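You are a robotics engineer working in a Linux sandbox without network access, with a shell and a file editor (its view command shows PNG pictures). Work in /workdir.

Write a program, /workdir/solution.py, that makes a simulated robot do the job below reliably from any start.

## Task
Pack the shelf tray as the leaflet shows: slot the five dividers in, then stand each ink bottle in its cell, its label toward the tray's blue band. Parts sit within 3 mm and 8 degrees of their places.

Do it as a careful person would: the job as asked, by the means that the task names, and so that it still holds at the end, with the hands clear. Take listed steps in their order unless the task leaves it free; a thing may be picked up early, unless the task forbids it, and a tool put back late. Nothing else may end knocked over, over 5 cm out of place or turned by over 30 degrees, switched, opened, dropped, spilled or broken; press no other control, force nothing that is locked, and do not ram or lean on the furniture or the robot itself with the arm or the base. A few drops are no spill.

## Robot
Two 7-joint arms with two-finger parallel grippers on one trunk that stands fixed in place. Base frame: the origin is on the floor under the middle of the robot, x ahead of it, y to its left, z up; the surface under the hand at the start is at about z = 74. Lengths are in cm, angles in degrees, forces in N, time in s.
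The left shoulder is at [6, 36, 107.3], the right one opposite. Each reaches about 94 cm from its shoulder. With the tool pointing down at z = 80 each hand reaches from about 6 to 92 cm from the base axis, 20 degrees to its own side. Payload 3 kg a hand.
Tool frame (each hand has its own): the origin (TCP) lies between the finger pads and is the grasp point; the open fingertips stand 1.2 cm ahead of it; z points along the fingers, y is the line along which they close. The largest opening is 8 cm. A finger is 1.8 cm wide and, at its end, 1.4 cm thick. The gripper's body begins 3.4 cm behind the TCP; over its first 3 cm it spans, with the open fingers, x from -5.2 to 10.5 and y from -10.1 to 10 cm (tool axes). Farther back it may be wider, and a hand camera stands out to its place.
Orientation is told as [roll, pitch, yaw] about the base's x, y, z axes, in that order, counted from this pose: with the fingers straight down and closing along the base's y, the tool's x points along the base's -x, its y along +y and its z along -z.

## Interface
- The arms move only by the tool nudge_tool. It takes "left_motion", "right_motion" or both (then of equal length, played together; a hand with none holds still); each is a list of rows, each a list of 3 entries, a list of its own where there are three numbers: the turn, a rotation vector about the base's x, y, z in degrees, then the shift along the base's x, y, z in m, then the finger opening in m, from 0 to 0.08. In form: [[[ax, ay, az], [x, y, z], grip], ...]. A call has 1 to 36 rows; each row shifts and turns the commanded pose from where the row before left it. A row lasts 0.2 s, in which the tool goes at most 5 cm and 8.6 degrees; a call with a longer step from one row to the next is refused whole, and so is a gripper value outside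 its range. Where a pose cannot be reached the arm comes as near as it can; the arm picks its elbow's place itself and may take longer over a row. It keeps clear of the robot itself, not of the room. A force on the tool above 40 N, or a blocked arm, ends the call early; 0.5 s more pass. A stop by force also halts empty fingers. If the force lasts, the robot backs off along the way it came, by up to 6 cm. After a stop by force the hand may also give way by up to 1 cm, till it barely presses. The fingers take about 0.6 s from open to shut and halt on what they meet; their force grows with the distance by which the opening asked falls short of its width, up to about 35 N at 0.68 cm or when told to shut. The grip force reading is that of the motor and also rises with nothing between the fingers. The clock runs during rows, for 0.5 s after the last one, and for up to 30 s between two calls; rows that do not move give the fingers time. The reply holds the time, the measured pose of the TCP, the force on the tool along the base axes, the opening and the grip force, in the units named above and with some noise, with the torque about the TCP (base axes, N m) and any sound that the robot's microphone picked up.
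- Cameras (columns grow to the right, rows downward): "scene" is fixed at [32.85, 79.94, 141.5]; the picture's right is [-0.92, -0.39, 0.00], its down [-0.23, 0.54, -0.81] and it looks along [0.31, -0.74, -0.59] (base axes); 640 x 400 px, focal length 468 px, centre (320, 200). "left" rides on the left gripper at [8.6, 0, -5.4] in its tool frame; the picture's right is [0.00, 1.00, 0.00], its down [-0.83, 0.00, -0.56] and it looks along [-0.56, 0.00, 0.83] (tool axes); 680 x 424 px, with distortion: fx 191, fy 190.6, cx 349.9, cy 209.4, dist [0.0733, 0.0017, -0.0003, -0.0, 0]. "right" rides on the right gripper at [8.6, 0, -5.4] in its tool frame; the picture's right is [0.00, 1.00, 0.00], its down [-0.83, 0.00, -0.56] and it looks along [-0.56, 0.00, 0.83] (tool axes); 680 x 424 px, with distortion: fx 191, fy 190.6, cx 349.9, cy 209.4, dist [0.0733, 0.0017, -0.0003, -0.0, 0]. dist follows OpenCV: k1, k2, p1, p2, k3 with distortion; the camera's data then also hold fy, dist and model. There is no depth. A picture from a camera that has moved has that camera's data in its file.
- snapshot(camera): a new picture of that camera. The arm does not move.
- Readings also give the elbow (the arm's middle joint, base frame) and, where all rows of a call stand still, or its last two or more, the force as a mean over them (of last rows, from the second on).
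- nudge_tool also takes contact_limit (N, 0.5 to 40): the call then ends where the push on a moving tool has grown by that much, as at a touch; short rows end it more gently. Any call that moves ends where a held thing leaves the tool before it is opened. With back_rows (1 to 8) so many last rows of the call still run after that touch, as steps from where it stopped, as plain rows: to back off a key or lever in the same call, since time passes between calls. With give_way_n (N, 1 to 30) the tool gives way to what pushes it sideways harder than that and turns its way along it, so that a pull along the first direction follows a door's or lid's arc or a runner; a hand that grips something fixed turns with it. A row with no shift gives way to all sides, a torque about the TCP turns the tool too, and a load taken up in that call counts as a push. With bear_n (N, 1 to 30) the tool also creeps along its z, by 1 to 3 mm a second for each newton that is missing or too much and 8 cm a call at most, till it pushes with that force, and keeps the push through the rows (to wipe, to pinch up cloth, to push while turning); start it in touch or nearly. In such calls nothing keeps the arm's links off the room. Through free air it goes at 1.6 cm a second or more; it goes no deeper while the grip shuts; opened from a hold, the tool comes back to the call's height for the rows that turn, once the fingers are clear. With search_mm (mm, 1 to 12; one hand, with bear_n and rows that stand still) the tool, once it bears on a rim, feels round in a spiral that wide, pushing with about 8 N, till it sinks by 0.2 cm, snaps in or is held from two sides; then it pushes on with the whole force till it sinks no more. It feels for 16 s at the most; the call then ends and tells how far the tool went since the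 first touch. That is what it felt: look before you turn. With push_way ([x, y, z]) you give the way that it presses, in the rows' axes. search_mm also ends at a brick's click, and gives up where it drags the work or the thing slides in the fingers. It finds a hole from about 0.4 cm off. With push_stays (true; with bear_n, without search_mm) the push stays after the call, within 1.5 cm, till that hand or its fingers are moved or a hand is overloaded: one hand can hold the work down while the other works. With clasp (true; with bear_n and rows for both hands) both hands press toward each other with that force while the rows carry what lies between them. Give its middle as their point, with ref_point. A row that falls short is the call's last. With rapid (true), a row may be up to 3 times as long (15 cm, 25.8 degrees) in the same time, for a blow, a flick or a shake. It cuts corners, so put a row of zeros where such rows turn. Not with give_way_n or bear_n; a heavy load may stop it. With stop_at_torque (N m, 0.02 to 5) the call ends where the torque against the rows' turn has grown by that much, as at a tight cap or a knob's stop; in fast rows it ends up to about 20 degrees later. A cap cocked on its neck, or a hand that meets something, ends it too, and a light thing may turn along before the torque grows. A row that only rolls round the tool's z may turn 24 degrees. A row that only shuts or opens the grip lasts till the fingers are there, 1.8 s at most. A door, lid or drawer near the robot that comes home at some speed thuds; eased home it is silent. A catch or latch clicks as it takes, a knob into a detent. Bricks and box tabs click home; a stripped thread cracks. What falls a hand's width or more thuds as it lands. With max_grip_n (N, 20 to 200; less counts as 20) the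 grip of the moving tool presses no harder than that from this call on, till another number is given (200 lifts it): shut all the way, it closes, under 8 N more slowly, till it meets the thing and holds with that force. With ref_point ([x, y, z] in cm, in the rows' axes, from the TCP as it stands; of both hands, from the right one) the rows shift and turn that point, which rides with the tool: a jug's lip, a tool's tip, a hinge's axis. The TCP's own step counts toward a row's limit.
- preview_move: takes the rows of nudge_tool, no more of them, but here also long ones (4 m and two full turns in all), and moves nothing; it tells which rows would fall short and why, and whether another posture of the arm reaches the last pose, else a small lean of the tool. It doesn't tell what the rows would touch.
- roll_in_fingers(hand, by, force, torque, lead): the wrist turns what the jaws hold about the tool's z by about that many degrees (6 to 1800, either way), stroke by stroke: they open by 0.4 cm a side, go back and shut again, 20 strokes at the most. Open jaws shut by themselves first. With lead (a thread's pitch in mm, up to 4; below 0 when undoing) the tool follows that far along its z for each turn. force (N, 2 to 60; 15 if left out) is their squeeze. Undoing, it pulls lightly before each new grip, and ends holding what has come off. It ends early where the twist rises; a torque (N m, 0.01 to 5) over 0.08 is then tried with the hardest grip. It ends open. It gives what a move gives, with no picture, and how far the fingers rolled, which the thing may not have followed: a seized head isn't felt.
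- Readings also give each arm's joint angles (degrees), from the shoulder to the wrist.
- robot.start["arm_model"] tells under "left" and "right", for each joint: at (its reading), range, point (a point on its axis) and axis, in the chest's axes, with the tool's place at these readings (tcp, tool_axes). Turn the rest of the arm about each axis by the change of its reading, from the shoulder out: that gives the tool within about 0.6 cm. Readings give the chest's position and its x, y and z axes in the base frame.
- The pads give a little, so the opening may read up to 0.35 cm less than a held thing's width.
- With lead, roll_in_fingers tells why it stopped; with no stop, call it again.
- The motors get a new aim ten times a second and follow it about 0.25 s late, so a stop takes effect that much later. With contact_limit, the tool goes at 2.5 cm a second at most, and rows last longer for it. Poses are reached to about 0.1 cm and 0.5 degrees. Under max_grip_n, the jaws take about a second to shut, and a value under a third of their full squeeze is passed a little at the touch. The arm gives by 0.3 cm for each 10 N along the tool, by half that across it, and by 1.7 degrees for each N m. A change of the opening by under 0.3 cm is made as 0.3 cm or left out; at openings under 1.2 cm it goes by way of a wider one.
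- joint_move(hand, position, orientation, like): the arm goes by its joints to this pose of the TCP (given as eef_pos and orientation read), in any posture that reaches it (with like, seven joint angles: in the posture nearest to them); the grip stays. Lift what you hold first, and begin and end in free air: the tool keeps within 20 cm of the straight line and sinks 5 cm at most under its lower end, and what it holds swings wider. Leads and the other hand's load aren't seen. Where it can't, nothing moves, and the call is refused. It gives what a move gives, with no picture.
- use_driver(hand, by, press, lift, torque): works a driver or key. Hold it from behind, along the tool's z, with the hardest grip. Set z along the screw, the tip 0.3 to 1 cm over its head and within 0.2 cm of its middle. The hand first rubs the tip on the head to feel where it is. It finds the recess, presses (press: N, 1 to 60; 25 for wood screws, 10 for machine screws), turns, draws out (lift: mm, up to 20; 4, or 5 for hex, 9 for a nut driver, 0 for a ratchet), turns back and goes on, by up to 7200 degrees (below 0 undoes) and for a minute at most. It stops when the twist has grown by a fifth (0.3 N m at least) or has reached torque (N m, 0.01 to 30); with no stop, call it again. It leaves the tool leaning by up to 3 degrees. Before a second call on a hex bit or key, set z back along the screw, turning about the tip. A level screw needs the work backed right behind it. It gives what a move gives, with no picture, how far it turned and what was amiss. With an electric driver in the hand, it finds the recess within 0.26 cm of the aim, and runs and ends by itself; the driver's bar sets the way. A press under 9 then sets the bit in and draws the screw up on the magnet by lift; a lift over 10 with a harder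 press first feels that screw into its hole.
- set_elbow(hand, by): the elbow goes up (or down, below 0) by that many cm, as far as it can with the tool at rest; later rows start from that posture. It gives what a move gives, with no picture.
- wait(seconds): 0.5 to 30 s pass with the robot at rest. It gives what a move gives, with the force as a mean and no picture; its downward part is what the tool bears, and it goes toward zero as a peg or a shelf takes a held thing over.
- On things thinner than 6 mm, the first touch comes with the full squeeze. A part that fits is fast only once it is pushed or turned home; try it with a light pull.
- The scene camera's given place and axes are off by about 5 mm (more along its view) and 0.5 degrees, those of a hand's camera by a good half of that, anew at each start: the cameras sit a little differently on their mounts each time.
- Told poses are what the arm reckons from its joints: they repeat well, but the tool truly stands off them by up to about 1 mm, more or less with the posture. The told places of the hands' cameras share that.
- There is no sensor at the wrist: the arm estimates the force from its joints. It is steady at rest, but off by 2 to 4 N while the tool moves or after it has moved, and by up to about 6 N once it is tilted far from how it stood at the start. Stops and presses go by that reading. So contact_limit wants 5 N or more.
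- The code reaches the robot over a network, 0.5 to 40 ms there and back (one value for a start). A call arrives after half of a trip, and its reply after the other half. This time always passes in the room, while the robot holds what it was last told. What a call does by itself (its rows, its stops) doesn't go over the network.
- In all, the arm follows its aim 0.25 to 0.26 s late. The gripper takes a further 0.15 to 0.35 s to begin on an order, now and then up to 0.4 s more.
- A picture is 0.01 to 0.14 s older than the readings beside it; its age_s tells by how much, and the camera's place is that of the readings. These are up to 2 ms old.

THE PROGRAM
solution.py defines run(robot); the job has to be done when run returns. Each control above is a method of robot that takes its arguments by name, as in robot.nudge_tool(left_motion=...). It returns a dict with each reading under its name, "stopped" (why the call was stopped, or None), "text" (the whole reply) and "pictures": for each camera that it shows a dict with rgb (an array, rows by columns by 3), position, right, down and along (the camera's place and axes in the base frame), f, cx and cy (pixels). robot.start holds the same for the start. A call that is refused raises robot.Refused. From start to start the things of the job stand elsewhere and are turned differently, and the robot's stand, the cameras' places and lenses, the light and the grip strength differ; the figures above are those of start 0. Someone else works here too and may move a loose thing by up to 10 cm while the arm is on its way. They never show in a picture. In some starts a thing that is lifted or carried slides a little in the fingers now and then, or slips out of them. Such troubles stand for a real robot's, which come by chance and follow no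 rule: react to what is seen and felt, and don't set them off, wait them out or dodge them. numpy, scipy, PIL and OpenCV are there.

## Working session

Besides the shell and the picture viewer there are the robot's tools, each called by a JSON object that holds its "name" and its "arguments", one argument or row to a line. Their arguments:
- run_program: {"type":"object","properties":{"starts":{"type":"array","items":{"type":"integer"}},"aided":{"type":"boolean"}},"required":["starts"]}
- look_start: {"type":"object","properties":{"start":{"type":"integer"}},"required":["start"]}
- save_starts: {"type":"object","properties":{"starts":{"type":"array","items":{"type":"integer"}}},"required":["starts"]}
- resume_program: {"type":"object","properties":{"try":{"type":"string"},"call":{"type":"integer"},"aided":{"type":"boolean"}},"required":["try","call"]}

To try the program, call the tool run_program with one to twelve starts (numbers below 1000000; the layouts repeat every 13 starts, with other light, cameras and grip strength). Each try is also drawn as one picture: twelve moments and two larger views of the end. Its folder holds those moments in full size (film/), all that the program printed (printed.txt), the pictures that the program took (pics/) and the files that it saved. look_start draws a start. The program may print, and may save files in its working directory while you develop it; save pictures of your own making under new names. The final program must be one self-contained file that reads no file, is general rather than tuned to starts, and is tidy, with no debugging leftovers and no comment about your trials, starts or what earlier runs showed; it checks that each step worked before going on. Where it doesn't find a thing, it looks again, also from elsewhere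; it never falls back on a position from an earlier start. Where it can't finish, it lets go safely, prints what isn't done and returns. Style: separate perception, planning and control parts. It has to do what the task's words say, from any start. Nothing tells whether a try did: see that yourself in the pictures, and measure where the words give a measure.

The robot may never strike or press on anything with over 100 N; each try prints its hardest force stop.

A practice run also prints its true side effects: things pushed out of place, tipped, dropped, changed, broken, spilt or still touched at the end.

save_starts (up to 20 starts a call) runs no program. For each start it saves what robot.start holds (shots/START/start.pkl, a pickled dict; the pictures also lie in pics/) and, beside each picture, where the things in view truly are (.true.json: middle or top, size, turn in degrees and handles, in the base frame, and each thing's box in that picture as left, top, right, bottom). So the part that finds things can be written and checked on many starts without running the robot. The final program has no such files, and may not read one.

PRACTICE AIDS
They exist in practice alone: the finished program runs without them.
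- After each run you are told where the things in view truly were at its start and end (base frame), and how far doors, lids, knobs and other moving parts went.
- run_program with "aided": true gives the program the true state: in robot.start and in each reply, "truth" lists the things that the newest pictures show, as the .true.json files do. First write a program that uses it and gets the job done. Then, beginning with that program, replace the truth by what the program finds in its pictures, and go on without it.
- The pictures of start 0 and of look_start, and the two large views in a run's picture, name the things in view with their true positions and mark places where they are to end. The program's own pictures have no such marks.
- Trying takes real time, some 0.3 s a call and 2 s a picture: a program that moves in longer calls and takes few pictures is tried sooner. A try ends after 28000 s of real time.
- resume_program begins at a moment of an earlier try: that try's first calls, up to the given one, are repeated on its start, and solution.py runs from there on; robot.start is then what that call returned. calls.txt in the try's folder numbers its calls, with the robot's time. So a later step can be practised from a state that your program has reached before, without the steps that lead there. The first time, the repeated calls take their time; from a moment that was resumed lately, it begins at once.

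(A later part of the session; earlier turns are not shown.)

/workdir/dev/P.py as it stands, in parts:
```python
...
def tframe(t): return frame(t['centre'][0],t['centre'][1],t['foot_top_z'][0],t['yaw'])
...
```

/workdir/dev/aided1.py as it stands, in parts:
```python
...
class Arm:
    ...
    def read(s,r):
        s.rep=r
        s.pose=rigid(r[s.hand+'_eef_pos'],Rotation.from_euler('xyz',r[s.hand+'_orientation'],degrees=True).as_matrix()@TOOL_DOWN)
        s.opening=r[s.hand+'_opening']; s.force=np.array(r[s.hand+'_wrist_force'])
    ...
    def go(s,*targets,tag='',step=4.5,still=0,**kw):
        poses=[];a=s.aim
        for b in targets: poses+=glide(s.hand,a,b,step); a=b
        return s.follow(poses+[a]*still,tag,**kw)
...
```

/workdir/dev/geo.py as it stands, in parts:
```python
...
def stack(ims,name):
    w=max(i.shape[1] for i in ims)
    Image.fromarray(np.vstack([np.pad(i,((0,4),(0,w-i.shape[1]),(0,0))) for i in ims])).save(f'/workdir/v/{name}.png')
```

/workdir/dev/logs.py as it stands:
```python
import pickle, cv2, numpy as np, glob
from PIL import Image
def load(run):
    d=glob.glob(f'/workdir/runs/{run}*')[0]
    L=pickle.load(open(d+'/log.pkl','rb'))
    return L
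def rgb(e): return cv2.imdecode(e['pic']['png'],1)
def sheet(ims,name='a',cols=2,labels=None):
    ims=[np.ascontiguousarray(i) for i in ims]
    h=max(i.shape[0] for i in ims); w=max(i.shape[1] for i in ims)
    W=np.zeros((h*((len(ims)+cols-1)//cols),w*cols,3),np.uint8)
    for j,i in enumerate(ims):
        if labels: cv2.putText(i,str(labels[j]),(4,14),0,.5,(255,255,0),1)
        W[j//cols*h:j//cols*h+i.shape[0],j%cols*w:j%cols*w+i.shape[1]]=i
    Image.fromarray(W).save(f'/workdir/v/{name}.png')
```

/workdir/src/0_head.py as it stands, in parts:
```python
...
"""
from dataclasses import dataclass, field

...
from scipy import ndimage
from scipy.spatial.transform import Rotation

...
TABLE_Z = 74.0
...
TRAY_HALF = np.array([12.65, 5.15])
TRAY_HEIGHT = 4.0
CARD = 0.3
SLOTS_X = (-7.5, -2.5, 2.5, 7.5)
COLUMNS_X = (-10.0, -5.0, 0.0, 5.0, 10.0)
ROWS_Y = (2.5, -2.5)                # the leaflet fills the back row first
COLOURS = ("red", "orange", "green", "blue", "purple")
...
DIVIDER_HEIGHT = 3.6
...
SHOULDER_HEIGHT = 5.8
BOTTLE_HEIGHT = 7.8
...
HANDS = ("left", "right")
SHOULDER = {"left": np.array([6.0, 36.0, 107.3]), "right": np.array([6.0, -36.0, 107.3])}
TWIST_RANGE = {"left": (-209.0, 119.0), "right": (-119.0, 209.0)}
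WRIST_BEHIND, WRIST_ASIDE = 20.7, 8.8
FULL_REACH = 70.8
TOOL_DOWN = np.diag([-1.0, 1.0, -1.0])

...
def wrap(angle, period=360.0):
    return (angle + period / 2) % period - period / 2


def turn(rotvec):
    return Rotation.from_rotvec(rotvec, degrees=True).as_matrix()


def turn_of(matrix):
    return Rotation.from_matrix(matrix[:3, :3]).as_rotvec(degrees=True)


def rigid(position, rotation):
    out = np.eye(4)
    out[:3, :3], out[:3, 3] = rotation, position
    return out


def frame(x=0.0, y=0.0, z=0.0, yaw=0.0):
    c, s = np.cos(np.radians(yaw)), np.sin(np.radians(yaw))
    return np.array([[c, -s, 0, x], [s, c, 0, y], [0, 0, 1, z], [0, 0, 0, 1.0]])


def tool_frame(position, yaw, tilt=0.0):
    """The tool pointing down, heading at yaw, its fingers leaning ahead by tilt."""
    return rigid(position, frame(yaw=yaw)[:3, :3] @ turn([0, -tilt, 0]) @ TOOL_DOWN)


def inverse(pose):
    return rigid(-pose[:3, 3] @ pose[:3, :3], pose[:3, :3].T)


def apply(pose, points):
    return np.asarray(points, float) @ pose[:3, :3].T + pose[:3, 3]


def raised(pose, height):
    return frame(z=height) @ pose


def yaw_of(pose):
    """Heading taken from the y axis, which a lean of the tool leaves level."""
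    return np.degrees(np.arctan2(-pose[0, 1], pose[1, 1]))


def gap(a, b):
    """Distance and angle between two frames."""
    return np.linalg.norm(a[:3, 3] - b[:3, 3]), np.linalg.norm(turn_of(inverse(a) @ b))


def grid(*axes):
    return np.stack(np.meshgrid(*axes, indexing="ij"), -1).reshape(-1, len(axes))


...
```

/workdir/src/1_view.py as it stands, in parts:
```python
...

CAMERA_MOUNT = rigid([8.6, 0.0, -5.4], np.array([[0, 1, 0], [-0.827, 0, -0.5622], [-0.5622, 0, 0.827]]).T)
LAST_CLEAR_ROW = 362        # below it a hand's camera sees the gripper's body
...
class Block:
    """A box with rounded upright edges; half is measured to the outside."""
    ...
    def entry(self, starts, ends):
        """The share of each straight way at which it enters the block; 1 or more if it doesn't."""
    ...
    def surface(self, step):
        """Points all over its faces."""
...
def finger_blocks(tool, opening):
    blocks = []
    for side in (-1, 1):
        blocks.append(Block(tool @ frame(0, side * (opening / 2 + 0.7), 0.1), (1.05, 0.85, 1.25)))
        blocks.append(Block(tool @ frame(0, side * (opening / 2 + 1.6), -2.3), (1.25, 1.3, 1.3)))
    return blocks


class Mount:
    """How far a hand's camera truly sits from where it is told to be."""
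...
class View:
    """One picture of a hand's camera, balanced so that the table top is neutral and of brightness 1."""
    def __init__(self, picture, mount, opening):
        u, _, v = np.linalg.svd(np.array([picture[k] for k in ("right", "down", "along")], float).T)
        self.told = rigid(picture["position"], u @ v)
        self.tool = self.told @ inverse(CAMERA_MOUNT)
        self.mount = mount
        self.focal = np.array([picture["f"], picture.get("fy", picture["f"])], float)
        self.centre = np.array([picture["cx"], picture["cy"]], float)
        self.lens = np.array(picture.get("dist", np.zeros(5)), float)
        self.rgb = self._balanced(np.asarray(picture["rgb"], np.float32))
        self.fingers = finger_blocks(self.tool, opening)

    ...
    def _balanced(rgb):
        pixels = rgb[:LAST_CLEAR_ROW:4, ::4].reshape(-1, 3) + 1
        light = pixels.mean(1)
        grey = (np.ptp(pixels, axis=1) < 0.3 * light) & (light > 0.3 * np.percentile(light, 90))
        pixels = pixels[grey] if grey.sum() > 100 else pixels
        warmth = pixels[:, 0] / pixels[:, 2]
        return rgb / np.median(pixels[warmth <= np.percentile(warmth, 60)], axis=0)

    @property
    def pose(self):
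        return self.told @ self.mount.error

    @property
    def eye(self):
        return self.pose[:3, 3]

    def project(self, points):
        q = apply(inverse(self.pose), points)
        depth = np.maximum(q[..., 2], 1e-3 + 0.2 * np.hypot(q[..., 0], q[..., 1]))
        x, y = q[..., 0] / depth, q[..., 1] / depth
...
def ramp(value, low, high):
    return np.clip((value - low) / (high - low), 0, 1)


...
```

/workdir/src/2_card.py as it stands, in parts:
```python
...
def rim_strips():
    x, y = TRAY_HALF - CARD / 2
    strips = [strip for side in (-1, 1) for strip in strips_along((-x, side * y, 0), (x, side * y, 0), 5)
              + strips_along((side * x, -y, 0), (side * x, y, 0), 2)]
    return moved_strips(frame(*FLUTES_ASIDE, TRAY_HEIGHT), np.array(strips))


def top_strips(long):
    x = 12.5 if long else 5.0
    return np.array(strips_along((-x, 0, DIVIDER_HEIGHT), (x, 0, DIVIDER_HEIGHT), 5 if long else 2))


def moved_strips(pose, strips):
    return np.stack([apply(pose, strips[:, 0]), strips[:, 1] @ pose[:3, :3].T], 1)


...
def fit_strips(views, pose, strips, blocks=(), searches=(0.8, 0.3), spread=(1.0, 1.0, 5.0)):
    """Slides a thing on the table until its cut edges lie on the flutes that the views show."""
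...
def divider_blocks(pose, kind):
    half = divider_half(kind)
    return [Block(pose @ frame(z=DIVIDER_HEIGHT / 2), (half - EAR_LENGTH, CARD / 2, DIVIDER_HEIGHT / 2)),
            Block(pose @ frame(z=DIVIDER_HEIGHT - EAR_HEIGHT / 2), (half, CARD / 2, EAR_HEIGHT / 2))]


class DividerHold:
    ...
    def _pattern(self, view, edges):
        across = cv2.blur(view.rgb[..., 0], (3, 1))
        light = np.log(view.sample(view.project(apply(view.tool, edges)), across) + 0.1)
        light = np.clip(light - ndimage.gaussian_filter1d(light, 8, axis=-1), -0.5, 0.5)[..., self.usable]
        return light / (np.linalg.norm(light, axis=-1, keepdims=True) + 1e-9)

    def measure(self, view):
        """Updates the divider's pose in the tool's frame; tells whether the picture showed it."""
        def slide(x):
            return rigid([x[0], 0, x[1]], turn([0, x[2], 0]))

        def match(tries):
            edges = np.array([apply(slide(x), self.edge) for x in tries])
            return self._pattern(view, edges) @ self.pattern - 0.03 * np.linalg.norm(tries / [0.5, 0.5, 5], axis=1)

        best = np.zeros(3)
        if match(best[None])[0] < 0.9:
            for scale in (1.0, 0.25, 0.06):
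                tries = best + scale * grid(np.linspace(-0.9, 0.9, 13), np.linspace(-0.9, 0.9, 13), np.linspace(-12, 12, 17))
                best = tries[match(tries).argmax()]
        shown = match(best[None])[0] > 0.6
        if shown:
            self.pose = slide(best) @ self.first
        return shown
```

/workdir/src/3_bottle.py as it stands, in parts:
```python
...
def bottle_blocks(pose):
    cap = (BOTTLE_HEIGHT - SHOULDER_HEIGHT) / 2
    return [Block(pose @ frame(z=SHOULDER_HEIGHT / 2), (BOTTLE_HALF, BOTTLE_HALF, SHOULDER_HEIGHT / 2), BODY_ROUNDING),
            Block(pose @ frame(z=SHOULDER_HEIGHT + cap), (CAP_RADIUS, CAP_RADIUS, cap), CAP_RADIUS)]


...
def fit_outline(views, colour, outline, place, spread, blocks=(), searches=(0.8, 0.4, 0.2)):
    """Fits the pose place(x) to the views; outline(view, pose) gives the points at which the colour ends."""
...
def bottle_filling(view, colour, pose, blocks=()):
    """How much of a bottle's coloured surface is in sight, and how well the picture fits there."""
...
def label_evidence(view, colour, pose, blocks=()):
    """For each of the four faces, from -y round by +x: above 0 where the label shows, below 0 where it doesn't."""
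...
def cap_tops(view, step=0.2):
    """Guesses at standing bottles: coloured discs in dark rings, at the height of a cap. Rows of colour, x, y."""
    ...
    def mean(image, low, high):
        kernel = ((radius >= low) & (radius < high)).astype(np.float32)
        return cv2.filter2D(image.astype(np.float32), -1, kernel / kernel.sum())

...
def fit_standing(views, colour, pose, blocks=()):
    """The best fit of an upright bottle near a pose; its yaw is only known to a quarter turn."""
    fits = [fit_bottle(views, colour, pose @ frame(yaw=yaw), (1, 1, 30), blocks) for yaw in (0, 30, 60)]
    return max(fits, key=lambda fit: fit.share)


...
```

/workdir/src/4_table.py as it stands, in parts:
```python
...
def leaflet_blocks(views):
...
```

```bash
cd /workdir && python - <<'E'
s=open('src/1_view.py').read()
s=s.replace("CAMERA_MOUNT = rigid([8.6, 0.0, -5.4], np.array([[0, 1, 0], [-0.827, 0, -0.5622], [-0.5622, 0, 0.827]]).T)",
"CAMERA_MOUNT = rigid([8.6, 0.0, -5.4], turn([0, -34.208, 0]) @ turn([0, 0, 90]))")
s=s.replace('''    @property
    def pose(self):
        return self.told @ self.mount.error
''','''    def from_tool(self):
        """The same picture with the tool's frame in place of the base frame."""
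        view = copy.copy(self)
        view.told, view.tool, view.fingers = CAMERA_MOUNT, np.eye(4), finger_blocks(np.eye(4), self.opening)
        return view

    @property
    def pose(self):
        return self.told @ self.mount.error
''')
s=s.replace("        self.mount = mount\n","        self.mount, self.opening = mount, opening\n")
open('src/1_view.py','w').write(s)
s=open('src/0_head.py').read()
s=s.replace("from dataclasses","import copy\nfrom dataclasses")
open('src/0_head.py','w').write(s)

s=open('src/3_bottle.py').read()
a=s.index("    def measure(self, view):")
s=s[:a]+'''    def measure(self, views):
        """Updates the bottle's pose in the tool's frame; tells whether the pictures showed it."""
        def place(x):
            return rigid([x[0], 0, x[1]], turn([0, x[2], 0])) @ self.first @ frame(yaw=x[3])

        views = [view.from_tool() for view in views]
        fits = [fit_outline(views, self.colour, lambda *_: self.outline, place, spread, (), searches)
                for spread, searches in (((0.03, 0.03, 0.3, 0.4), (0.1,)), ((0.1, 0.1, 1.5, 1.5), (0.3, 0.2, 0.1)),
                                         ((0.4, 0.4, 6.0, 6.0), (1.0, 0.6, 0.3, 0.15)))]
        best = max(zip(fits, (0.12, 0.08, 0.0)), key=lambda pair: pair[0].share + pair[1])[0]
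        if best.share > 0.4:
            self.pose = best.pose
        return best.share > 0.4
'''
open('src/3_bottle.py','w').write(s)
s=open('src/2_card.py').read()
s=s.replace('''    def measure(self, view):
        """Updates the divider's pose in the tool's frame; tells whether the picture showed it."""''','''    def measure(self, views):
        """Updates the divider's pose in the tool's frame; tells whether the pictures showed it."""''')
s=s.replace('''            return self._pattern(view, edges) @ self.pattern - 0.03 * np.linalg.norm(tries / [0.5, 0.5, 5], axis=1)
''','''            alike = np.mean([self._pattern(view, edges) @ self.pattern for view in views], axis=0)
            return alike - 0.03 * np.linalg.norm(tries / [0.5, 0.5, 5], axis=1)
''')
open('src/2_card.py','w').write(s)
E
python - <<'E'
import sys; sys.path.insert(0,'/workdir/dev')
from P import *
print(CAMERA_MOUNT)
E
cat > src/5_world.py <<'E'


# ======================================================================================
# Perception: what the pictures add up to
# ======================================================================================

@dataclass(eq=False)
class Part:
    """A divider (of kind "long" or "short") or a bottle (its kind is its colour)."""
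    kind: str
    pose: np.ndarray
    place: np.ndarray = None        # its pose in the tray's frame, once it is packed
    held: bool = False
    missing: bool = False           # it is not where it was last seen
    seen_from: float = 99.0         # how near the camera was that gave its pose
    faces: np.ndarray = field(default_factory=lambda: np.zeros(4))      # evidence of a bottle's label

    @property
    def name(self):
        return f"{self.kind} {'bottle' if self.is_bottle else 'divider'}"

    @property
    def is_bottle(self):
        return self.kind in COLOURS

    @property
    def is_loose(self):
        return self.place is None and not self.held

    @property
    def is_upright(self):
        return self.pose[2, 2] > 0.995

    @property
    def is_labelled(self):
        """Whether it is known which face of a bottle bears the label."""
        return self.faces[0] - self.faces[1:].max() > 0.3

    def blocks(self, pose=None):
        pose = self.pose if pose is None else pose
        return bottle_blocks(pose) if self.is_bottle else divider_blocks(pose, self.kind)

    def put(self, pose):
        """Notes that it is somewhere new, turned in some unknown way."""
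        self.pose, self.place, self.missing, self.seen_from, self.faces = pose, None, False, 99.0, np.zeros(4)


def tray_blocks(pose, solid=False):
    (x, y), z = TRAY_HALF, TRAY_HEIGHT / 2
    if solid:
        return [Block(pose @ frame(z=z), (x, y, z))]
    return [Block(pose @ frame(z=TRAY_FLOOR / 2), (x, y, TRAY_FLOOR / 2))] + [
        block for side in (-1, 1) for block in (Block(pose @ frame(0, side * (y - CARD / 2), z), (x, CARD / 2, z)),
                                                Block(pose @ frame(side * (x - CARD / 2), 0, z), (CARD / 2, y, z)))]


def rack_blocks(pose):
    board = Block(pose @ frame(*RACK_MIDDLE, RACK_THICKNESS / 2), (*RACK_HALF, RACK_THICKNESS / 2))
    rail = (RAIL_HEIGHT - RACK_THICKNESS) / 2
    return [board] + [Block(pose @ slot @ frame(0, side * 0.7, rail), (4.1 if k else 9.6, 0.5, rail))
                      for k, slot in enumerate(RACK_SLOTS) for side in (-1, 1)]


class World:
    """The things on the table, kept up to date from every picture."""

    def __init__(self):
        self.tray = None
        self.tray_missing = False
        self.rack = None
        self.fixed = []
        self.parts = []

    def of_kind(self, kind):
        return [part for part in self.parts if part.kind == kind]

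    def packed_at(self, place):
        return next((part for part in self.parts if part.place is not None
                     and np.linalg.norm(part.place[:2, 3] - place[:2, 3]) < 0.5), None)

    def blocks(self, *but, solid_tray=False):
        blocks = list(self.fixed)
        if self.tray is not None:
            blocks += tray_blocks(self.tray, solid_tray)
        if self.rack is not None:
            blocks += rack_blocks(self.rack)
        return blocks + [block for part in self.parts if part not in but for block in part.blocks()]

    def screens(self, *but):
        """What may hide things from a camera."""
        blocks = [] if self.tray is None else tray_blocks(self.tray)
        return blocks + [block for part in self.parts if part not in but and not part.missing for block in part.blocks()]

    def move_tray(self, pose):
        self.tray, self.tray_missing = pose, False
        for part in self.parts:
            if part.place is not None:
                part.pose = pose @ part.place

    def tray_strips(self):
        return np.vstack([rim_strips()] + [moved_strips(part.place, top_strips(part.kind == "long"))
                                           for part in self.parts if part.place is not None and not part.is_bottle])

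    def track_tray(self, view):
        """Refits the tray; tells whether the picture shows it well."""
        fit = fit_strips([view], self.tray, self.tray_strips(), self.screens(), (0.7, 0.3), (0.3, 0.3, 1.0))
        shown = fit.count >= 4 and fit.share >= 0.5
        near = tray_blocks(self.tray, True)[0].distance(view.eye) < 22
        if shown and (near or gap(fit.pose, self.tray)[0] > 0.5):
            self.move_tray(fit.pose)
        elif near and fit.count >= 6 and fit.share < 0.3:
            self.tray_missing = True
        return shown

    def track_bottles(self, view):
        """Refits the standing bottles that the picture shows, and notes those that have gone or come."""
        shown, strangers = [], []
        for colour, x, y in cap_tops(view):
            guess = frame(x, y, TABLE_Z)
            near = [part for part in self.of_kind(colour) if np.linalg.norm(part.pose[:2, 3] - (x, y)) < 2]
            if any(not part.is_loose for part in near) or bottle_filling(view, colour, guess, self.screens(*near))[1] < 0.5:
                continue
            fit = fit_standing([view], colour, guess, self.screens(*near))
            if fit.share < 0.5 or bottle_filling(view, colour, fit.pose, self.screens(*near))[1] < 0.7:
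                continue
            if near:
                self._refit(near[0], fit.pose, view)
                shown.append(near[0])
            elif self.tray is None or tray_blocks(self.tray, True)[0].distance(fit.pose[:3, 3]) > 1.5:
                strangers.append((colour, fit.pose))
        for part in self.parts:
            if part.is_bottle and part.is_loose and part not in shown:
                sight, filling = bottle_filling(view, part.kind, part.pose, self.screens(part))
                part.missing |= sight > 0.5 and filling < 0.35 and np.linalg.norm(part.pose[:3, 3] - view.eye) < 50
        for colour, pose in strangers:
            part = self._claim(colour, pose, shown)
            if part:
                self._refit(part, pose, view)
                shown.append(part)
        for part in shown:
            self.weigh_label(part, view)
        return shown

    def _claim(self, colour, pose, shown):
        """The bottle that has turned up at a new place."""
        if len(self.of_kind(colour)) < len(ROWS_Y):
            self.parts.append(Part(colour, pose))
            return self.parts[-1]
        free = [part for part in self.of_kind(colour) if part.is_loose and part not in shown]
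        part = min(free, key=lambda part: gap(part.pose, pose)[0] - 30 * part.missing, default=None)
        if part:
            part.put(pose)
        return part

    @staticmethod
    def _refit(part, pose, view):
        pose = pose @ frame(yaw=90 * np.round((yaw_of(part.pose) - yaw_of(pose)) / 90))
        shift, angle = gap(part.pose, pose)
        distance = np.linalg.norm(pose[:3, 3] - view.eye)
        if shift > 1.0 or angle > 20:
            part.put(pose)
        if distance < 1.2 * part.seen_from or distance < 25:
            part.pose, part.seen_from = pose, distance
        part.missing = False

    def weigh_label(self, part, view):
        """Adds what a picture tells of a bottle's label, and turns the bottle's frame to the likeliest face."""
        part.faces = np.clip(part.faces + label_evidence(view, part.kind, part.pose, self.screens(part)), -1, 1)
        if not part.held:
            face = part.faces.argmax()
            part.pose, part.faces = part.pose @ frame(yaw=90 * face), np.roll(part.faces, -face)
E
sed -i 's/^TRAY_HEIGHT = 4.0/TRAY_HEIGHT, TRAY_FLOOR = 4.0, 0.4/' src/0_head.py
cat > src/6_plan.py <<'E'


# ======================================================================================
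# Planning: reach, clearance and paths
# ======================================================================================

HOVER = 8.0


def strain(hand, poses):
    """How far the arm must stretch for tool poses, and how far its last joint is from mid-range."""
    way = SHOULDER[hand] - poses[..., :3, 3] + WRIST_BEHIND * poses[..., :3, 2]
    x, y, z = np.moveaxis((way[..., None] * poses[..., :3, :3]).sum(-2), -1, 0)
    reach = np.hypot(np.hypot(x, y) - WRIST_ASIDE, z)
    return reach, np.abs(wrap(np.degrees(np.arctan2(y, x)) - TWIST_MIDDLE[hand]))


def reaches(hand, poses, spare=0.0):
    reach, twist = strain(hand, poses)
    return (reach < FULL_REACH - spare) & (reach > LEAST_REACH) & (twist < FULL_TWIST - 4 * spare)


def effort(hand, poses):
    """A cost that grows toward the ends of the arm's ranges."""
    reach, twist = strain(hand, poses)
    return 0.2 * np.maximum(reach - 66, 0) + (twist / 130) ** 4


def hand_points(opening):
    """Points on the fingers, the gripper's body, its camera and the wrist, in the tool's frame."""
    fingers = [Block(frame(0, side * (opening / 2 + 0.7), 0.1), (0.9, 0.7, 1.1)).surface(0.5) for side in (-1, 1)]
    links = [Block(frame(0, side * (opening / 2 + 1.6), -2.8), (1.0, 1.0, 0.6)).surface(1.0) for side in (-1, 1)]
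    return np.vstack(fingers + links + [Block(frame(-0.95, 0, -6.7), (4.25, 10.1, 3.3)).surface(1.7),
                                        Block(frame(5.5, 0, -7.5), (2.3, 2.1, 1.5)).surface(2.2),
                                        Block(CAMERA_MOUNT @ frame(z=-1.25), (2.1, 2.1, 1.25)).surface(1.1),
                                        Block(frame(z=-18.5), (5.5, 5.5, 8.5), 5.5).surface(3.7)])


def clearance(points, blocks):
    """The least distance of the points from the table and the blocks, as far as it is under 5 cm."""
    least = min(5.0, points[:, 2].min() - TABLE_Z)
    low, high = points.min(0), points.max(0)
    for block in blocks:
        extent = np.abs(block.pose[:3, :3]) @ block.half + least
        if (np.abs(np.clip(block.pose[:3, 3], low, high) - block.pose[:3, 3]) < extent).all():
            least = min(least, block.distance(points).min())
    return least


class Relief:
    """For each spot of the table, how high a point has to be to pass over everything with a margin."""
    STEP = 0.5
    X, Y = np.arange(10, 120, STEP), np.arange(-85, 85, STEP)

    def __init__(self, blocks, floor, aside, above):
        top = np.full((len(self.X), len(self.Y)), TABLE_Z + floor - above, np.float32)
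        for block in blocks:
            thick = Block(block.pose, np.maximum(block.half, self.STEP / 2))
            extent = np.abs(block.pose[:2, :3]) @ thick.half
            rows, columns = (np.abs(axis - middle) <= half for axis, middle, half in zip((self.X, self.Y), block.pose[:2, 3], extent))
            spots = grid(self.X[rows], self.Y[columns], [TABLE_Z])
            height = TABLE_Z + 100 * (1 - thick.entry(spots + [0, 0, 100], spots))
            top[np.ix_(rows, columns)] = np.maximum(top[np.ix_(rows, columns)], height.reshape(rows.sum(), columns.sum()))
        size = 2 * round(aside / self.STEP) + 1
        self.top = cv2.dilate(top, cv2.getStructuringElement(cv2.MORPH_ELLIPSE, (size, size))) + above

    def at(self, x, y):
        return self.top[tuple(np.clip(np.rint((value - axis[0]) / self.STEP).astype(int), 0, len(axis) - 1)
                              for value, axis in ((x, self.X), (y, self.Y)))]


def undersides(points):
    """Of the points over each small square, the lowest."""
    points = points[np.argsort(points[:, 2])]
    return points[np.unique(np.rint(points[:, :2] / 1.2) @ [1, 1000], return_index=True)[1]]


def turnings(start, end, shares):
    """Ways to turn from one orientation to another: either way round the upright, early to late or in mid-way."""
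    whole = Rotation.from_matrix(end[:3, :3] @ start[:3, :3].T).as_quat()
    yaw = wrap(2 * np.degrees(np.arctan2(whole[2], whole[3])))
    swing = turn_of(frame(yaw=-yaw) @ end @ inverse(start))
    for angle in (yaw, yaw - 360 * np.sign(yaw)):
        for share in (shares, ramp(shares, 0.25, 0.75)):
            yield turn(np.outer(share, [0, 0, angle])) @ turn(np.outer(share, swing)) @ start[:3, :3], share * np.hypot(angle, np.linalg.norm(swing))


def route(hand, start, end, points, relief, slope, height_cost):
    """A curved path between two tool poses that is no higher than it must be, with its cost; None if there is none.

    It may rise straight up from the start and sink straight down to the end."""
    s = np.linspace(0, 1, 41)
    blend = np.stack([(1 - s) ** 3, 3 * s * (1 - s) ** 2, 3 * s ** 2 * (1 - s), s ** 3], 1)
    bends = np.random.default_rng(0).normal(size=(240, 2, 2)) * np.linspace(0, 24, 240)[:, None, None]
    controls = np.linspace(start[:2, 3], end[:2, 3], 4) + np.pad(bends, ((0, 0), (1, 1), (0, 0)))
    places = blend @ controls
    run = np.pad(np.linalg.norm(np.diff(places, axis=1), axis=2).cumsum(1), ((0, 0), (1, 0)))
    best = None
    for rotations, turned in turnings(start, end, s):
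        if best is not None and 0.1 * turned[-1] > best[1]:
            continue
        need = np.empty(run.shape)
        for k, rotation in enumerate(rotations):
            low = undersides(points @ rotation.T)
            need[:, k] = (relief.at(places[:, k, :1] + low[:, 0], places[:, k, 1:] + low[:, 1]) - low[:, 2]).max(1)
        lowest = np.array([(points @ rotation[2]).min() for rotation in rotations])
        need[:, [0, -1]] = np.maximum(need[:, [0, -1]], [start[2, 3], end[2, 3]])
        way = run + 0.1 * turned
        heights = (need[:, None] - slope * np.maximum(np.abs(way[:, None] - way[..., None]) - 1.5, 0)).max(2)
        poses = np.tile(np.eye(4), (*run.shape, 1, 1))
        poses[..., :3, :3], poses[..., :2, 3], poses[..., 2, 3] = rotations, places, heights
        reach, twist = strain(hand, poses)
        limit = max(FULL_REACH, *reach[0, [0, -1]]) + 0.1, max(FULL_TWIST, *twist[0, [0, -1]]) + 1
        fine = ((reach < limit[0]) & (reach > LEAST_REACH) & (twist < limit[1]) & (heights < TABLE_Z + 45)
                & (places[..., 0] > 30) & (np.abs(places[..., 1]) < 62)).all(1)
        over = np.maximum(heights + lowest - TABLE_Z - 1.5, 0)
        cost = (np.diff(way, axis=1) * (1 + height_cost * over[:, 1:])).sum(1) + np.abs(np.diff(heights, axis=1)).sum(1)
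        k = np.where(fine, cost, np.inf).argmin()
        if fine[k] and (best is None or cost[k] < best[1]):
            best = poses[k], cost[k]
    return best


def paced(poses, step, swing=8.0):
    """The path through the poses in steps of at most step cm and swing degrees, gentle at both ends."""
    poses = np.asarray(poses)
    rotations = Rotation.from_matrix(poses[:, :3, :3])
    spans = np.maximum(np.linalg.norm(np.diff(poses[:, :3, 3], axis=0), axis=1) / step,
                       np.degrees((rotations[1:] * rotations[:-1].inv()).magnitude()) / swing)
    times = np.concatenate([[0], np.cumsum(spans + 1e-6)])
    shares = np.ones(int(np.ceil(times[-1])) + 1)
    shares[[0, -1]] = 0.5
    at = np.minimum(np.cumsum(shares) / shares.sum() * times[-1], times[-1])
    places = np.stack([np.interp(at, times, poses[:, k, 3]) for k in range(3)], 1)
    return [rigid(place, rotation) for place, rotation in zip(places, Slerp(times, rotations)(at).as_matrix())]


# ======================================================================================
# Planning: grasps, moves and viewpoints
# ======================================================================================

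@dataclass
class Move:
    """One pick and place: the tool's pose in the part's frame, and where the part is to go."""
    hand: str
    grasp: np.ndarray
    goal: np.ndarray
    cost: float


def openings(part):
    """How wide the fingers are before they take a part and after they let it go."""
    return (5.0, 3.6) if part.is_bottle else (3.0, 2.0)


def grasps(part):
    """Tool poses in a part's frame, and what each costs."""
    options = []
    if part.is_bottle:
        for tilt in (0, 10, -10, 20, -20, 30, -30, 40, -40, 50, -50, 60, -60, 70, -70):
            tip = 1.2 * np.cos(np.radians(tilt)) + 0.9 * abs(np.sin(np.radians(tilt)))
            options += [(tool_frame([0, 0, SHOULDER_HEIGHT + max(1.45, tip + 0.15)], yaw, tilt),
                         0.07 * abs(tilt) + 0.3 * (yaw % 90 != 0)) for yaw in range(0, 360, 15)]
    else:
        for tilt in (0, 10, -10, 20, -20, 30, -30, 40, -40, 50, -50):
            options += [(tool_frame([along, 0, DIVIDER_HEIGHT], yaw, tilt), 0.08 * abs(tilt) + 0.1 * abs(along)
                         + 0.05 * along * np.cos(np.radians(yaw)))
                        for along in ((0, -5, 5) if part.kind == "long" else (-2.2, 2.2)) for yaw in (0, 180)]
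    return np.array([grasp for grasp, _ in options]), np.array([cost for _, cost in options])


def best_move(part, start, goals, blocks, hand_costs, ceiling=np.inf):
    """The cheapest way to take a part from start to one of the goals in one hand, or None."""
    poses, costs = grasps(part)
    options = []
    for hand, hand_cost in hand_costs.items():
        for goal in goals:
            ends = np.stack([start @ poses, goal @ poses])
            total = costs + hand_cost + effort(hand, ends).sum(0)
            fine = reaches(hand, ends).all(0) & (ends[..., 2, 2] < -0.25).all(0) & (np.abs(ends[..., 2, 1]) < 0.75).all(0)
            options += [Move(hand, poses[k], goal, total[k]) for k in np.flatnonzero(fine)]
    hands = [hand_points(opening) for opening in openings(part)]
    best = None
    for move in sorted(options, key=lambda move: move.cost):
        if move.cost >= ceiling:
            break
        room = clearance(apply(start @ move.grasp, hands[0]), blocks)
        if room > 0.25:
            room = min(room, clearance(apply(move.goal @ move.grasp, hands[1]), blocks))
        move.cost += 2 * max(0.0, 1 - room)
        if room > 0.25 and move.cost < ceiling:
            best, ceiling = move, move.cost
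    return best


def free_spots(blocks, near, count):
    """Places on the open table in easy reach of both hands, roomy ones near a point first."""
    spots = grid(np.arange(42, 76, 2.0), np.arange(-40, 31, 2.0), [TABLE_Z + 0.3])
    room = np.min([block.distance(spots) for block in blocks], axis=0)
    rank = np.minimum(room, 12) - 0.08 * np.linalg.norm(spots[:, :2] - near[:2], axis=1) - 0.06 * np.abs(spots[:, 1])
    chosen = []
    for k in np.argsort(-rank):
        if room[k] > 4.5 and len(chosen) < count and all(np.linalg.norm(spots[k] - other) > 7 for other in chosen):
            chosen.append(spots[k])
    return [frame(x, y, TABLE_Z) for x, y, _ in chosen]


def staging_move(part, goals, blocks, hand_costs, ceiling=np.inf):
    """The cheapest move that stands a bottle on a free spot, from where one more takes it to a goal."""
    best = None
    for spot in free_spots(blocks, part.pose[:3, 3], 3):
        for yaw in range(0, 360, 45):
            stand = spot @ frame(yaw=yaw_of(part.pose) + yaw)
            first = best_move(part, part.pose, [stand], blocks, hand_costs, ceiling)
            if first is None:
                continue
            first.cost += 0.04 * gap(part.pose, stand)[0] + 0.003 * gap(part.pose, stand)[1]
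            if goals:
                second = best_move(part, stand, goals, blocks, {hand: 0.5 * (hand != first.hand) for hand in HANDS},
                                   ceiling - first.cost)
                first.cost += second.cost if second else np.inf
            if first.cost < ceiling:
                best, ceiling = first, first.cost
    return best


def viewpoints(hand, target, distances, blocks):
    """Tool poses, clear of everything and in reach, whose camera looks at a point from these distances."""
    points = hand_points(5.0)
    poses = []
    for yaw, tilt, below, distance in grid(np.arange(0, 360, 20), (-20, 0, 20), (0, 25), distances):
        pose = tool_frame([0, 0, 0], yaw, tilt)
        pose[:3, 3] = target - apply(pose @ CAMERA_MOUNT, turn([below, 0, 0]) @ [0, 0, distance])
        if reaches(hand, pose, 1) and pose[0, 3] > 34 and abs(pose[1, 3]) < 58:
            placed = apply(pose, points)
            if placed[:, 2].min() > TABLE_Z + BOTTLE_HEIGHT + 2.5 and clearance(placed, blocks) > 3:
                poses.append(pose)
    return poses
E
python - <<'E'
s=open('/workdir/src/0_head.py').read()
s=s.replace('''TWIST_RANGE = {"left": (-209.0, 119.0), "right": (-119.0, 209.0)}
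WRIST_BEHIND, WRIST_ASIDE = 20.7, 8.8
FULL_REACH = 70.8
''','''WRIST_BEHIND, WRIST_ASIDE = 20.7, 8.8       # from the TCP to the wrist's joint, along and across the tool
LEAST_REACH, FULL_REACH = 28.0, 70.8        # from the shoulder to the wrist's joint
TWIST_MIDDLE, FULL_TWIST = {"left": -45.0, "right": 45.0}, 150.0
''').replace("import Rotation","import Rotation, Slerp")
open('/workdir/src/0_head.py','w').write(s)
E
sed -i 's/\[0-4\]/[0-6]/' dev/P.py; cat dev/reach.py | head -30
```

```text
[[ 0.    -0.827 -0.562  8.6  ]
 [ 1.     0.     0.     0.   ]
 [ 0.    -0.562  0.827 -5.4  ]
 [ 0.     0.     0.     1.   ]]
from base import *
import json
def truth(i):
    seen={}
    for c in ['scene','left','right']:
        for t in json.load(open(f'../shots/{i}/pics/000_{c}.true.json'))['things']:
            seen[(t['name'],tuple(t['centre']))]=t
    return list(seen.values())
def reach(h,p,R):
    S=np.array([6,36 if h=='left' else -36,107.3]); z=R[:,2]
    d=np.array(p)-20.7*z-S; a=d@z; r=np.linalg.norm(d-a*z)
    return np.hypot(r-8.8,a)
if __name__=='__main__':
  d=pickle.load(open('../shots/0/start.pkl','rb'))
  for i in range(13):
    d=pickle.load(open(f'../shots/{i}/start.pkl','rb')); m=d['arm_model']['left']; P=np.array(m['point'])
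    T=truth(i); tr=T[0]; y=np.radians(tr['yaw']); ex=np.array([np.cos(y),np.sin(y),0]); ey=np.array([-ex[1],ex[0],0]); c=np.array(tr['centre']); c[2]=78
    V=ori(0,0,0)
    print(i,'links',np.round([np.linalg.norm(P[3]-P[0]),np.linalg.norm(P[4]-P[3])],1),'rack',[round(reach('left',np.array(t['centre'])+[0,0,1.8],V),1) for t in T if 'div' in t['name']],'tray div L',[round(min(reach('left',c+k*ex+s*ey,V) for s in(-2,2)),1) for k in(-7.5,-2.5,2.5,7.5)])
    print('     cells R',[round(reach('right',c+k*ex+s*ey+[0,0,3.5],V)) for s in(2.5,-2.5) for k in(-10,-5,0,5,10)],'bottles R/L',[(round(reach('right',np.array(t['centre'])+[0,0,3.3],V)),round(reach('left',np.array(t['centre'])+[0,0,3.3],V))) for t in T if 'bottle' in t['name'] and reach('right',np.array(t['centre'])+[0,0,3.3],V)>70])
```

```bash
cd /workdir/dev && cat > t14.py <<'E'
from P import *
import json,time,sys
def truth(i):
    seen={}
    for c in ['scene','left','right']:
        for t in json.load(open(f'../shots/{i}/pics/000_{c}.true.json'))['things']: seen[(t['name'],tuple(t['centre']))]=t
    return list(seen.values())
def world(i):
    T=truth(i); d=pickle.load(open(f'../shots/{i}/start.pkl','rb'))
    V=[View(d['pictures'][h],Mount(),8) for h in HANDS]
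    W=World(); W.fixed=leaflet_blocks(V)
    for t in T:
        if 'tray' in t['name']: W.tray=tframe(t)
        else: W.parts.append(Part(t['name'].split()[0],tframe(t)))
    W.rack=raised(W.of_kind('long')[0].pose,-.8)
    return W
def desc(m):
    if m is None: return 'NONE'
    return '%s t%d c%.1f'%(m.hand[0],round(np.degrees(np.arcsin(-m.grasp[2,0]))),m.cost)
if __name__=='__main__':
  for i in range(13):
    W=world(i); t0=time.process_time(); out=[]
    hc={'left':0,'right':.5}
    for p,pl in zip(W.of_kind('long')+W.of_kind('short'),[frame(z=.4)]+[frame(x,0,.4,90) for x in SLOTS_X]):
        m=best_move(p,p.pose,[W.tray@pl,W.tray@pl@frame(yaw=180)],W.blocks(p),hc); out.append(desc(m)); p.place=pl; p.pose=W.tray@pl
    out.append('|')
    for y in ROWS_Y:
        for c,x in zip(COLOURS,COLUMNS_X):
            L=[p for p in W.of_kind(c) if p.is_loose]
            if not L: continue
            p=L[0]; pl=frame(x,y,.4); m=best_move(p,p.pose,[W.tray@pl],W.blocks(p),{'left':0,'right':0}); s=desc(m)
            if m is None: s='stage '+desc(staging_move(p,[W.tray@pl],W.blocks(p),{'left':0,'right':0}))
            out.append(s); p.place=pl; p.pose=W.tray@pl
    print(i,len(W.parts),[round(b.pose[0,3]-8.9) for b in W.fixed],'; '.join(out),'%.1fs'%(time.process_time()-t0))
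E
python t14.py
```

```text
0 15 [87] l t0 c0.7; l t0 c1.0; l t0 c1.0; l t0 c1.1; l t0 c1.1; |; r t0 c0.0; l t0 c2.3; r t0 c0.1; r t-20 c1.7; r t0 c0.0; r t0 c0.2; r t10 c2.2; r t10 c2.2; l t-10 c3.0; l t10 c2.5 2.1s
1 15 [88] l t0 c0.9; l t0 c0.9; l t0 c0.8; l t0 c0.8; l t0 c0.8; |; stage r t0 c4.0; r t0 c0.7; l t0 c0.2; r t0 c0.2; r t0 c0.6; r t20 c2.7; r t10 c3.1; r t-10 c2.3; r t10 c2.5; stage r t40 c8.2 5.2s
2 15 [89] l t0 c0.7; l t0 c0.9; l t0 c0.9; l t0 c0.9; l t0 c1.0; |; r t0 c0.1; r t-10 c1.8; l t0 c0.6; l t0 c0.1; l t0 c0.3; r t-20 c3.1; r t-10 c2.5; r t10 c2.6; r t10 c2.6; r t10 c2.2 1.0s
3 15 [99] l t0 c1.7; l t0 c0.8; l t0 c0.9; l t0 c1.2; l t0 c1.7; |; r t40 c4.1; stage l t30 c4.9; stage r t30 c6.9; r t10 c1.7; r t0 c2.5; l t0 c0.1; r t20 c3.1; r t10 c3.5; r t-10 c4.1; r t-10 c3.2 2.4s
4 15 [49] NONE; NONE; NONE; NONE; NONE; |; stage NONE; stage NONE; stage NONE; stage NONE; stage NONE; stage NONE; stage NONE; stage NONE; stage NONE; stage NONE 108.5s
5 15 [94] l t0 c2.0; NONE; l t0 c1.8; l t0 c0.9; l t0 c0.9; |; r t30 c3.5; r t10 c1.7; r t0 c1.0; r t0 c0.1; r t0 c0.4; stage r t30 c8.7; l t10 c3.9; l t10 c2.3; r t10 c2.7; r t-10 c2.4 3.3s
6 15 [89] l t0 c0.8; l t0 c0.8; l t0 c0.8; l t0 c0.8; l t0 c0.8; |; r t10 c1.7; l t-10 c2.0; r t0 c0.1; r t0 c0.4; l t0 c0.8; r t0 c0.0; l t10 c2.6; r t10 c2.3; r t10 c2.9; l t-10 c2.7 2.6s
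7 15 [88] l t0 c1.4; l t0 c1.0; l t0 c1.2; l t0 c1.1; l t0 c1.6; |; r t0 c0.5; r t0 c0.1; r t0 c0.2; r t0 c1.3; r t0 c0.5; l t10 c1.3; l t-10 c2.5; r t10 c2.2; r t10 c2.2; r t-10 c2.8 2.2s
8 15 [91] l t0 c0.9; l t0 c0.8; l t0 c0.8; l t0 c0.8; l t0 c0.8; |; l t0 c0.2; l t10 c1.8; r t-20 c3.2; r t0 c0.3; l t0 c0.5; r t10 c1.6; r t10 c2.5; r t30 c4.5; r t-10 c2.5; r t-10 c2.5 1.0s
9 15 [94] l t0 c0.8; l t0 c0.8; l t0 c0.9; l t0 c0.8; l t0 c0.9; |; r t0 c0.0; l t0 c0.1; r t0 c0.3; r t0 c0.8; r t30 c4.8; r t0 c0.2; l t30 c3.5; r t-10 c2.7; r t-20 c5.4; r t-10 c2.6 1.4s
10 15 [88] NONE; l t0 c0.8; l t0 c0.9; l t0 c0.8; l t0 c0.9; |; r t0 c0.1; l t0 c0.3; l t0 c0.0; r t0 c0.0; l t0 c1.0; r t0 c0.1; r t10 c3.5; r t-10 c2.3; r t-10 c2.3; r t-10 c2.9 1.6s
11 15 [92] l t0 c0.8; l t0 c0.8; l t0 c0.9; l t0 c0.9; l t0 c1.1; |; r t0 c0.0; r t0 c0.2; l t-20 c2.4; r t10 c3.4; stage r t10 c4.1; r t0 c0.0; r t10 c2.6; r t10 c2.5; l t-10 c2.6; r t10 c3.5 2.8s
12 15 [87] l t0 c0.7; l t0 c0.9; l t0 c0.9; l t0 c0.9; l t0 c0.9; |; r t0 c0.0; r t0 c0.0; l t0 c0.3; l t0 c1.6; r t-40 c5.1; r t0 c0.0; r t10 c2.9; r t-10 c2.8; r t-10 c2.3; r t-10 c2.2 1.8s
```

```bash
cd /workdir/dev && cat > t15.py <<'E'
from t14 import *
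W=world(10); p=W.of_kind('long')[0]; print(p.pose[:3,3],yaw_of(p.pose),W.tray[:3,3],yaw_of(W.tray),[(q.kind,q.pose[:2,3]) for q in W.parts if q.is_bottle])
G,c=grasps(p)
for k in range(12):
    for flip in (0,180):
        a=p.pose@G[k]; b=W.tray@frame(z=.4,yaw=flip)@G[k]
        print(k,flip,np.round(strain('left',a)),np.round(strain('left',b)),round(clearance(apply(a,hand_points(3)),W.blocks(p)),2),round(clearance(apply(b,hand_points(2)),W.blocks(p)),2))
W=world(5);print(W.tray[:3,3],yaw_of(W.tray),[(q.kind,q.pose[:2,3]) for q in W.parts if q.is_bottle]); p=W.of_kind('short')[0]; G,c=grasps(p)
for h in HANDS:
  B=W.tray@frame(-7.5,0,.4,90)@G; print(h,np.round(strain(h,B)[0].reshape(-1,4).min(1),1))
E
python t15.py | sed 's/array//g'
```

```text
[82.4 36.  74.8] -97.0 [54.   7.8 74. ] 70.0 [('red', ([ 52.8, -33.8])), ('red', ([ 65.5, -34.4])), ('orange', ([76. ,  5.6])), ('orange', ([ 83.6, -16. ])), ('green', ([ 50.2, -20.3])), ('green', ([ 66.8, -17.6])), ('blue', ([68.8, -8. ])), ('blue', ([ 78.1, -30.5])), ('purple', ([ 57.9, -10. ])), ('purple', ([ 74.8, -18.5]))]
0 0 [68. 52.] [ 48. 145.] -1.4 2.4
0 180 [68. 52.] [48. 35.] -1.4 2.4
1 0 [ 68. 128.] [48. 35.] -1.42 2.4
1 180 [ 68. 128.] [ 48. 145.] -1.42 2.4
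2 0 [69. 56.] [ 49. 150.] -1.57 2.4
2 180 [69. 56.] [47. 40.] -1.57 2.4
3 0 [ 69. 124.] [49. 30.] -1.41 2.4
3 180 [ 69. 124.] [ 47. 140.] -1.41 2.4
4 0 [68. 48.] [ 47. 140.] -0.83 2.4
4 180 [68. 48.] [49. 30.] -0.83 2.4
5 0 [ 68. 132.] [47. 40.] -1.04 2.4
5 180 [ 68. 132.] [ 49. 150.] -1.04 2.4
6 0 [69. 56.] [ 48. 150.] -1.67 2.26
6 180 [69. 56.] [47. 40.] -1.67 2.26
7 0 [ 68. 132.] [47. 40.] -1.25 2.26
7 180 [ 68. 132.] [ 48. 150.] -1.25 2.26
8 0 [70. 59.] [ 50. 155.] -1.37 2.26
8 180 [70. 59.] [47. 45.] -1.37 2.26
9 0 [ 68. 128.] [48. 35.] -1.55 2.26
9 180 [ 68. 128.] [ 47. 145.] -1.55 2.26
10 0 [68. 52.] [ 47. 145.] -1.1 2.26
10 180 [68. 52.] [48. 35.] -1.1 2.26
11 0 [ 68. 136.] [47. 45.] -0.68 2.26
11 180 [ 68. 136.] [ 50. 155.] -0.68 2.26
[75.  -0.2 74. ] -176.0 [('red', ([ 80.2, -35.3])), ('red', ([ 91.5, -28.5])), ('orange', ([ 75.7, -14.6])), ('orange', ([ 60.5, -11.8])), ('green', ([ 52.7, -16.6])), ('green', ([ 45.1, -23.8])), ('blue', ([54.6, -0.7])), ('blue', ([ 84.3, -45.2])), ('purple', ([ 81.2, -24.9])), ('purple', ([ 51. , -38.5]))]
left [75.  73.6 73.6 72.4 72.4 71.5 71.5 71.  71.  70.7 70.7]
right [75.6 74.5 74.5 73.7 73.7 73.2 73.2 72.9 72.9 73.  73. ]
```

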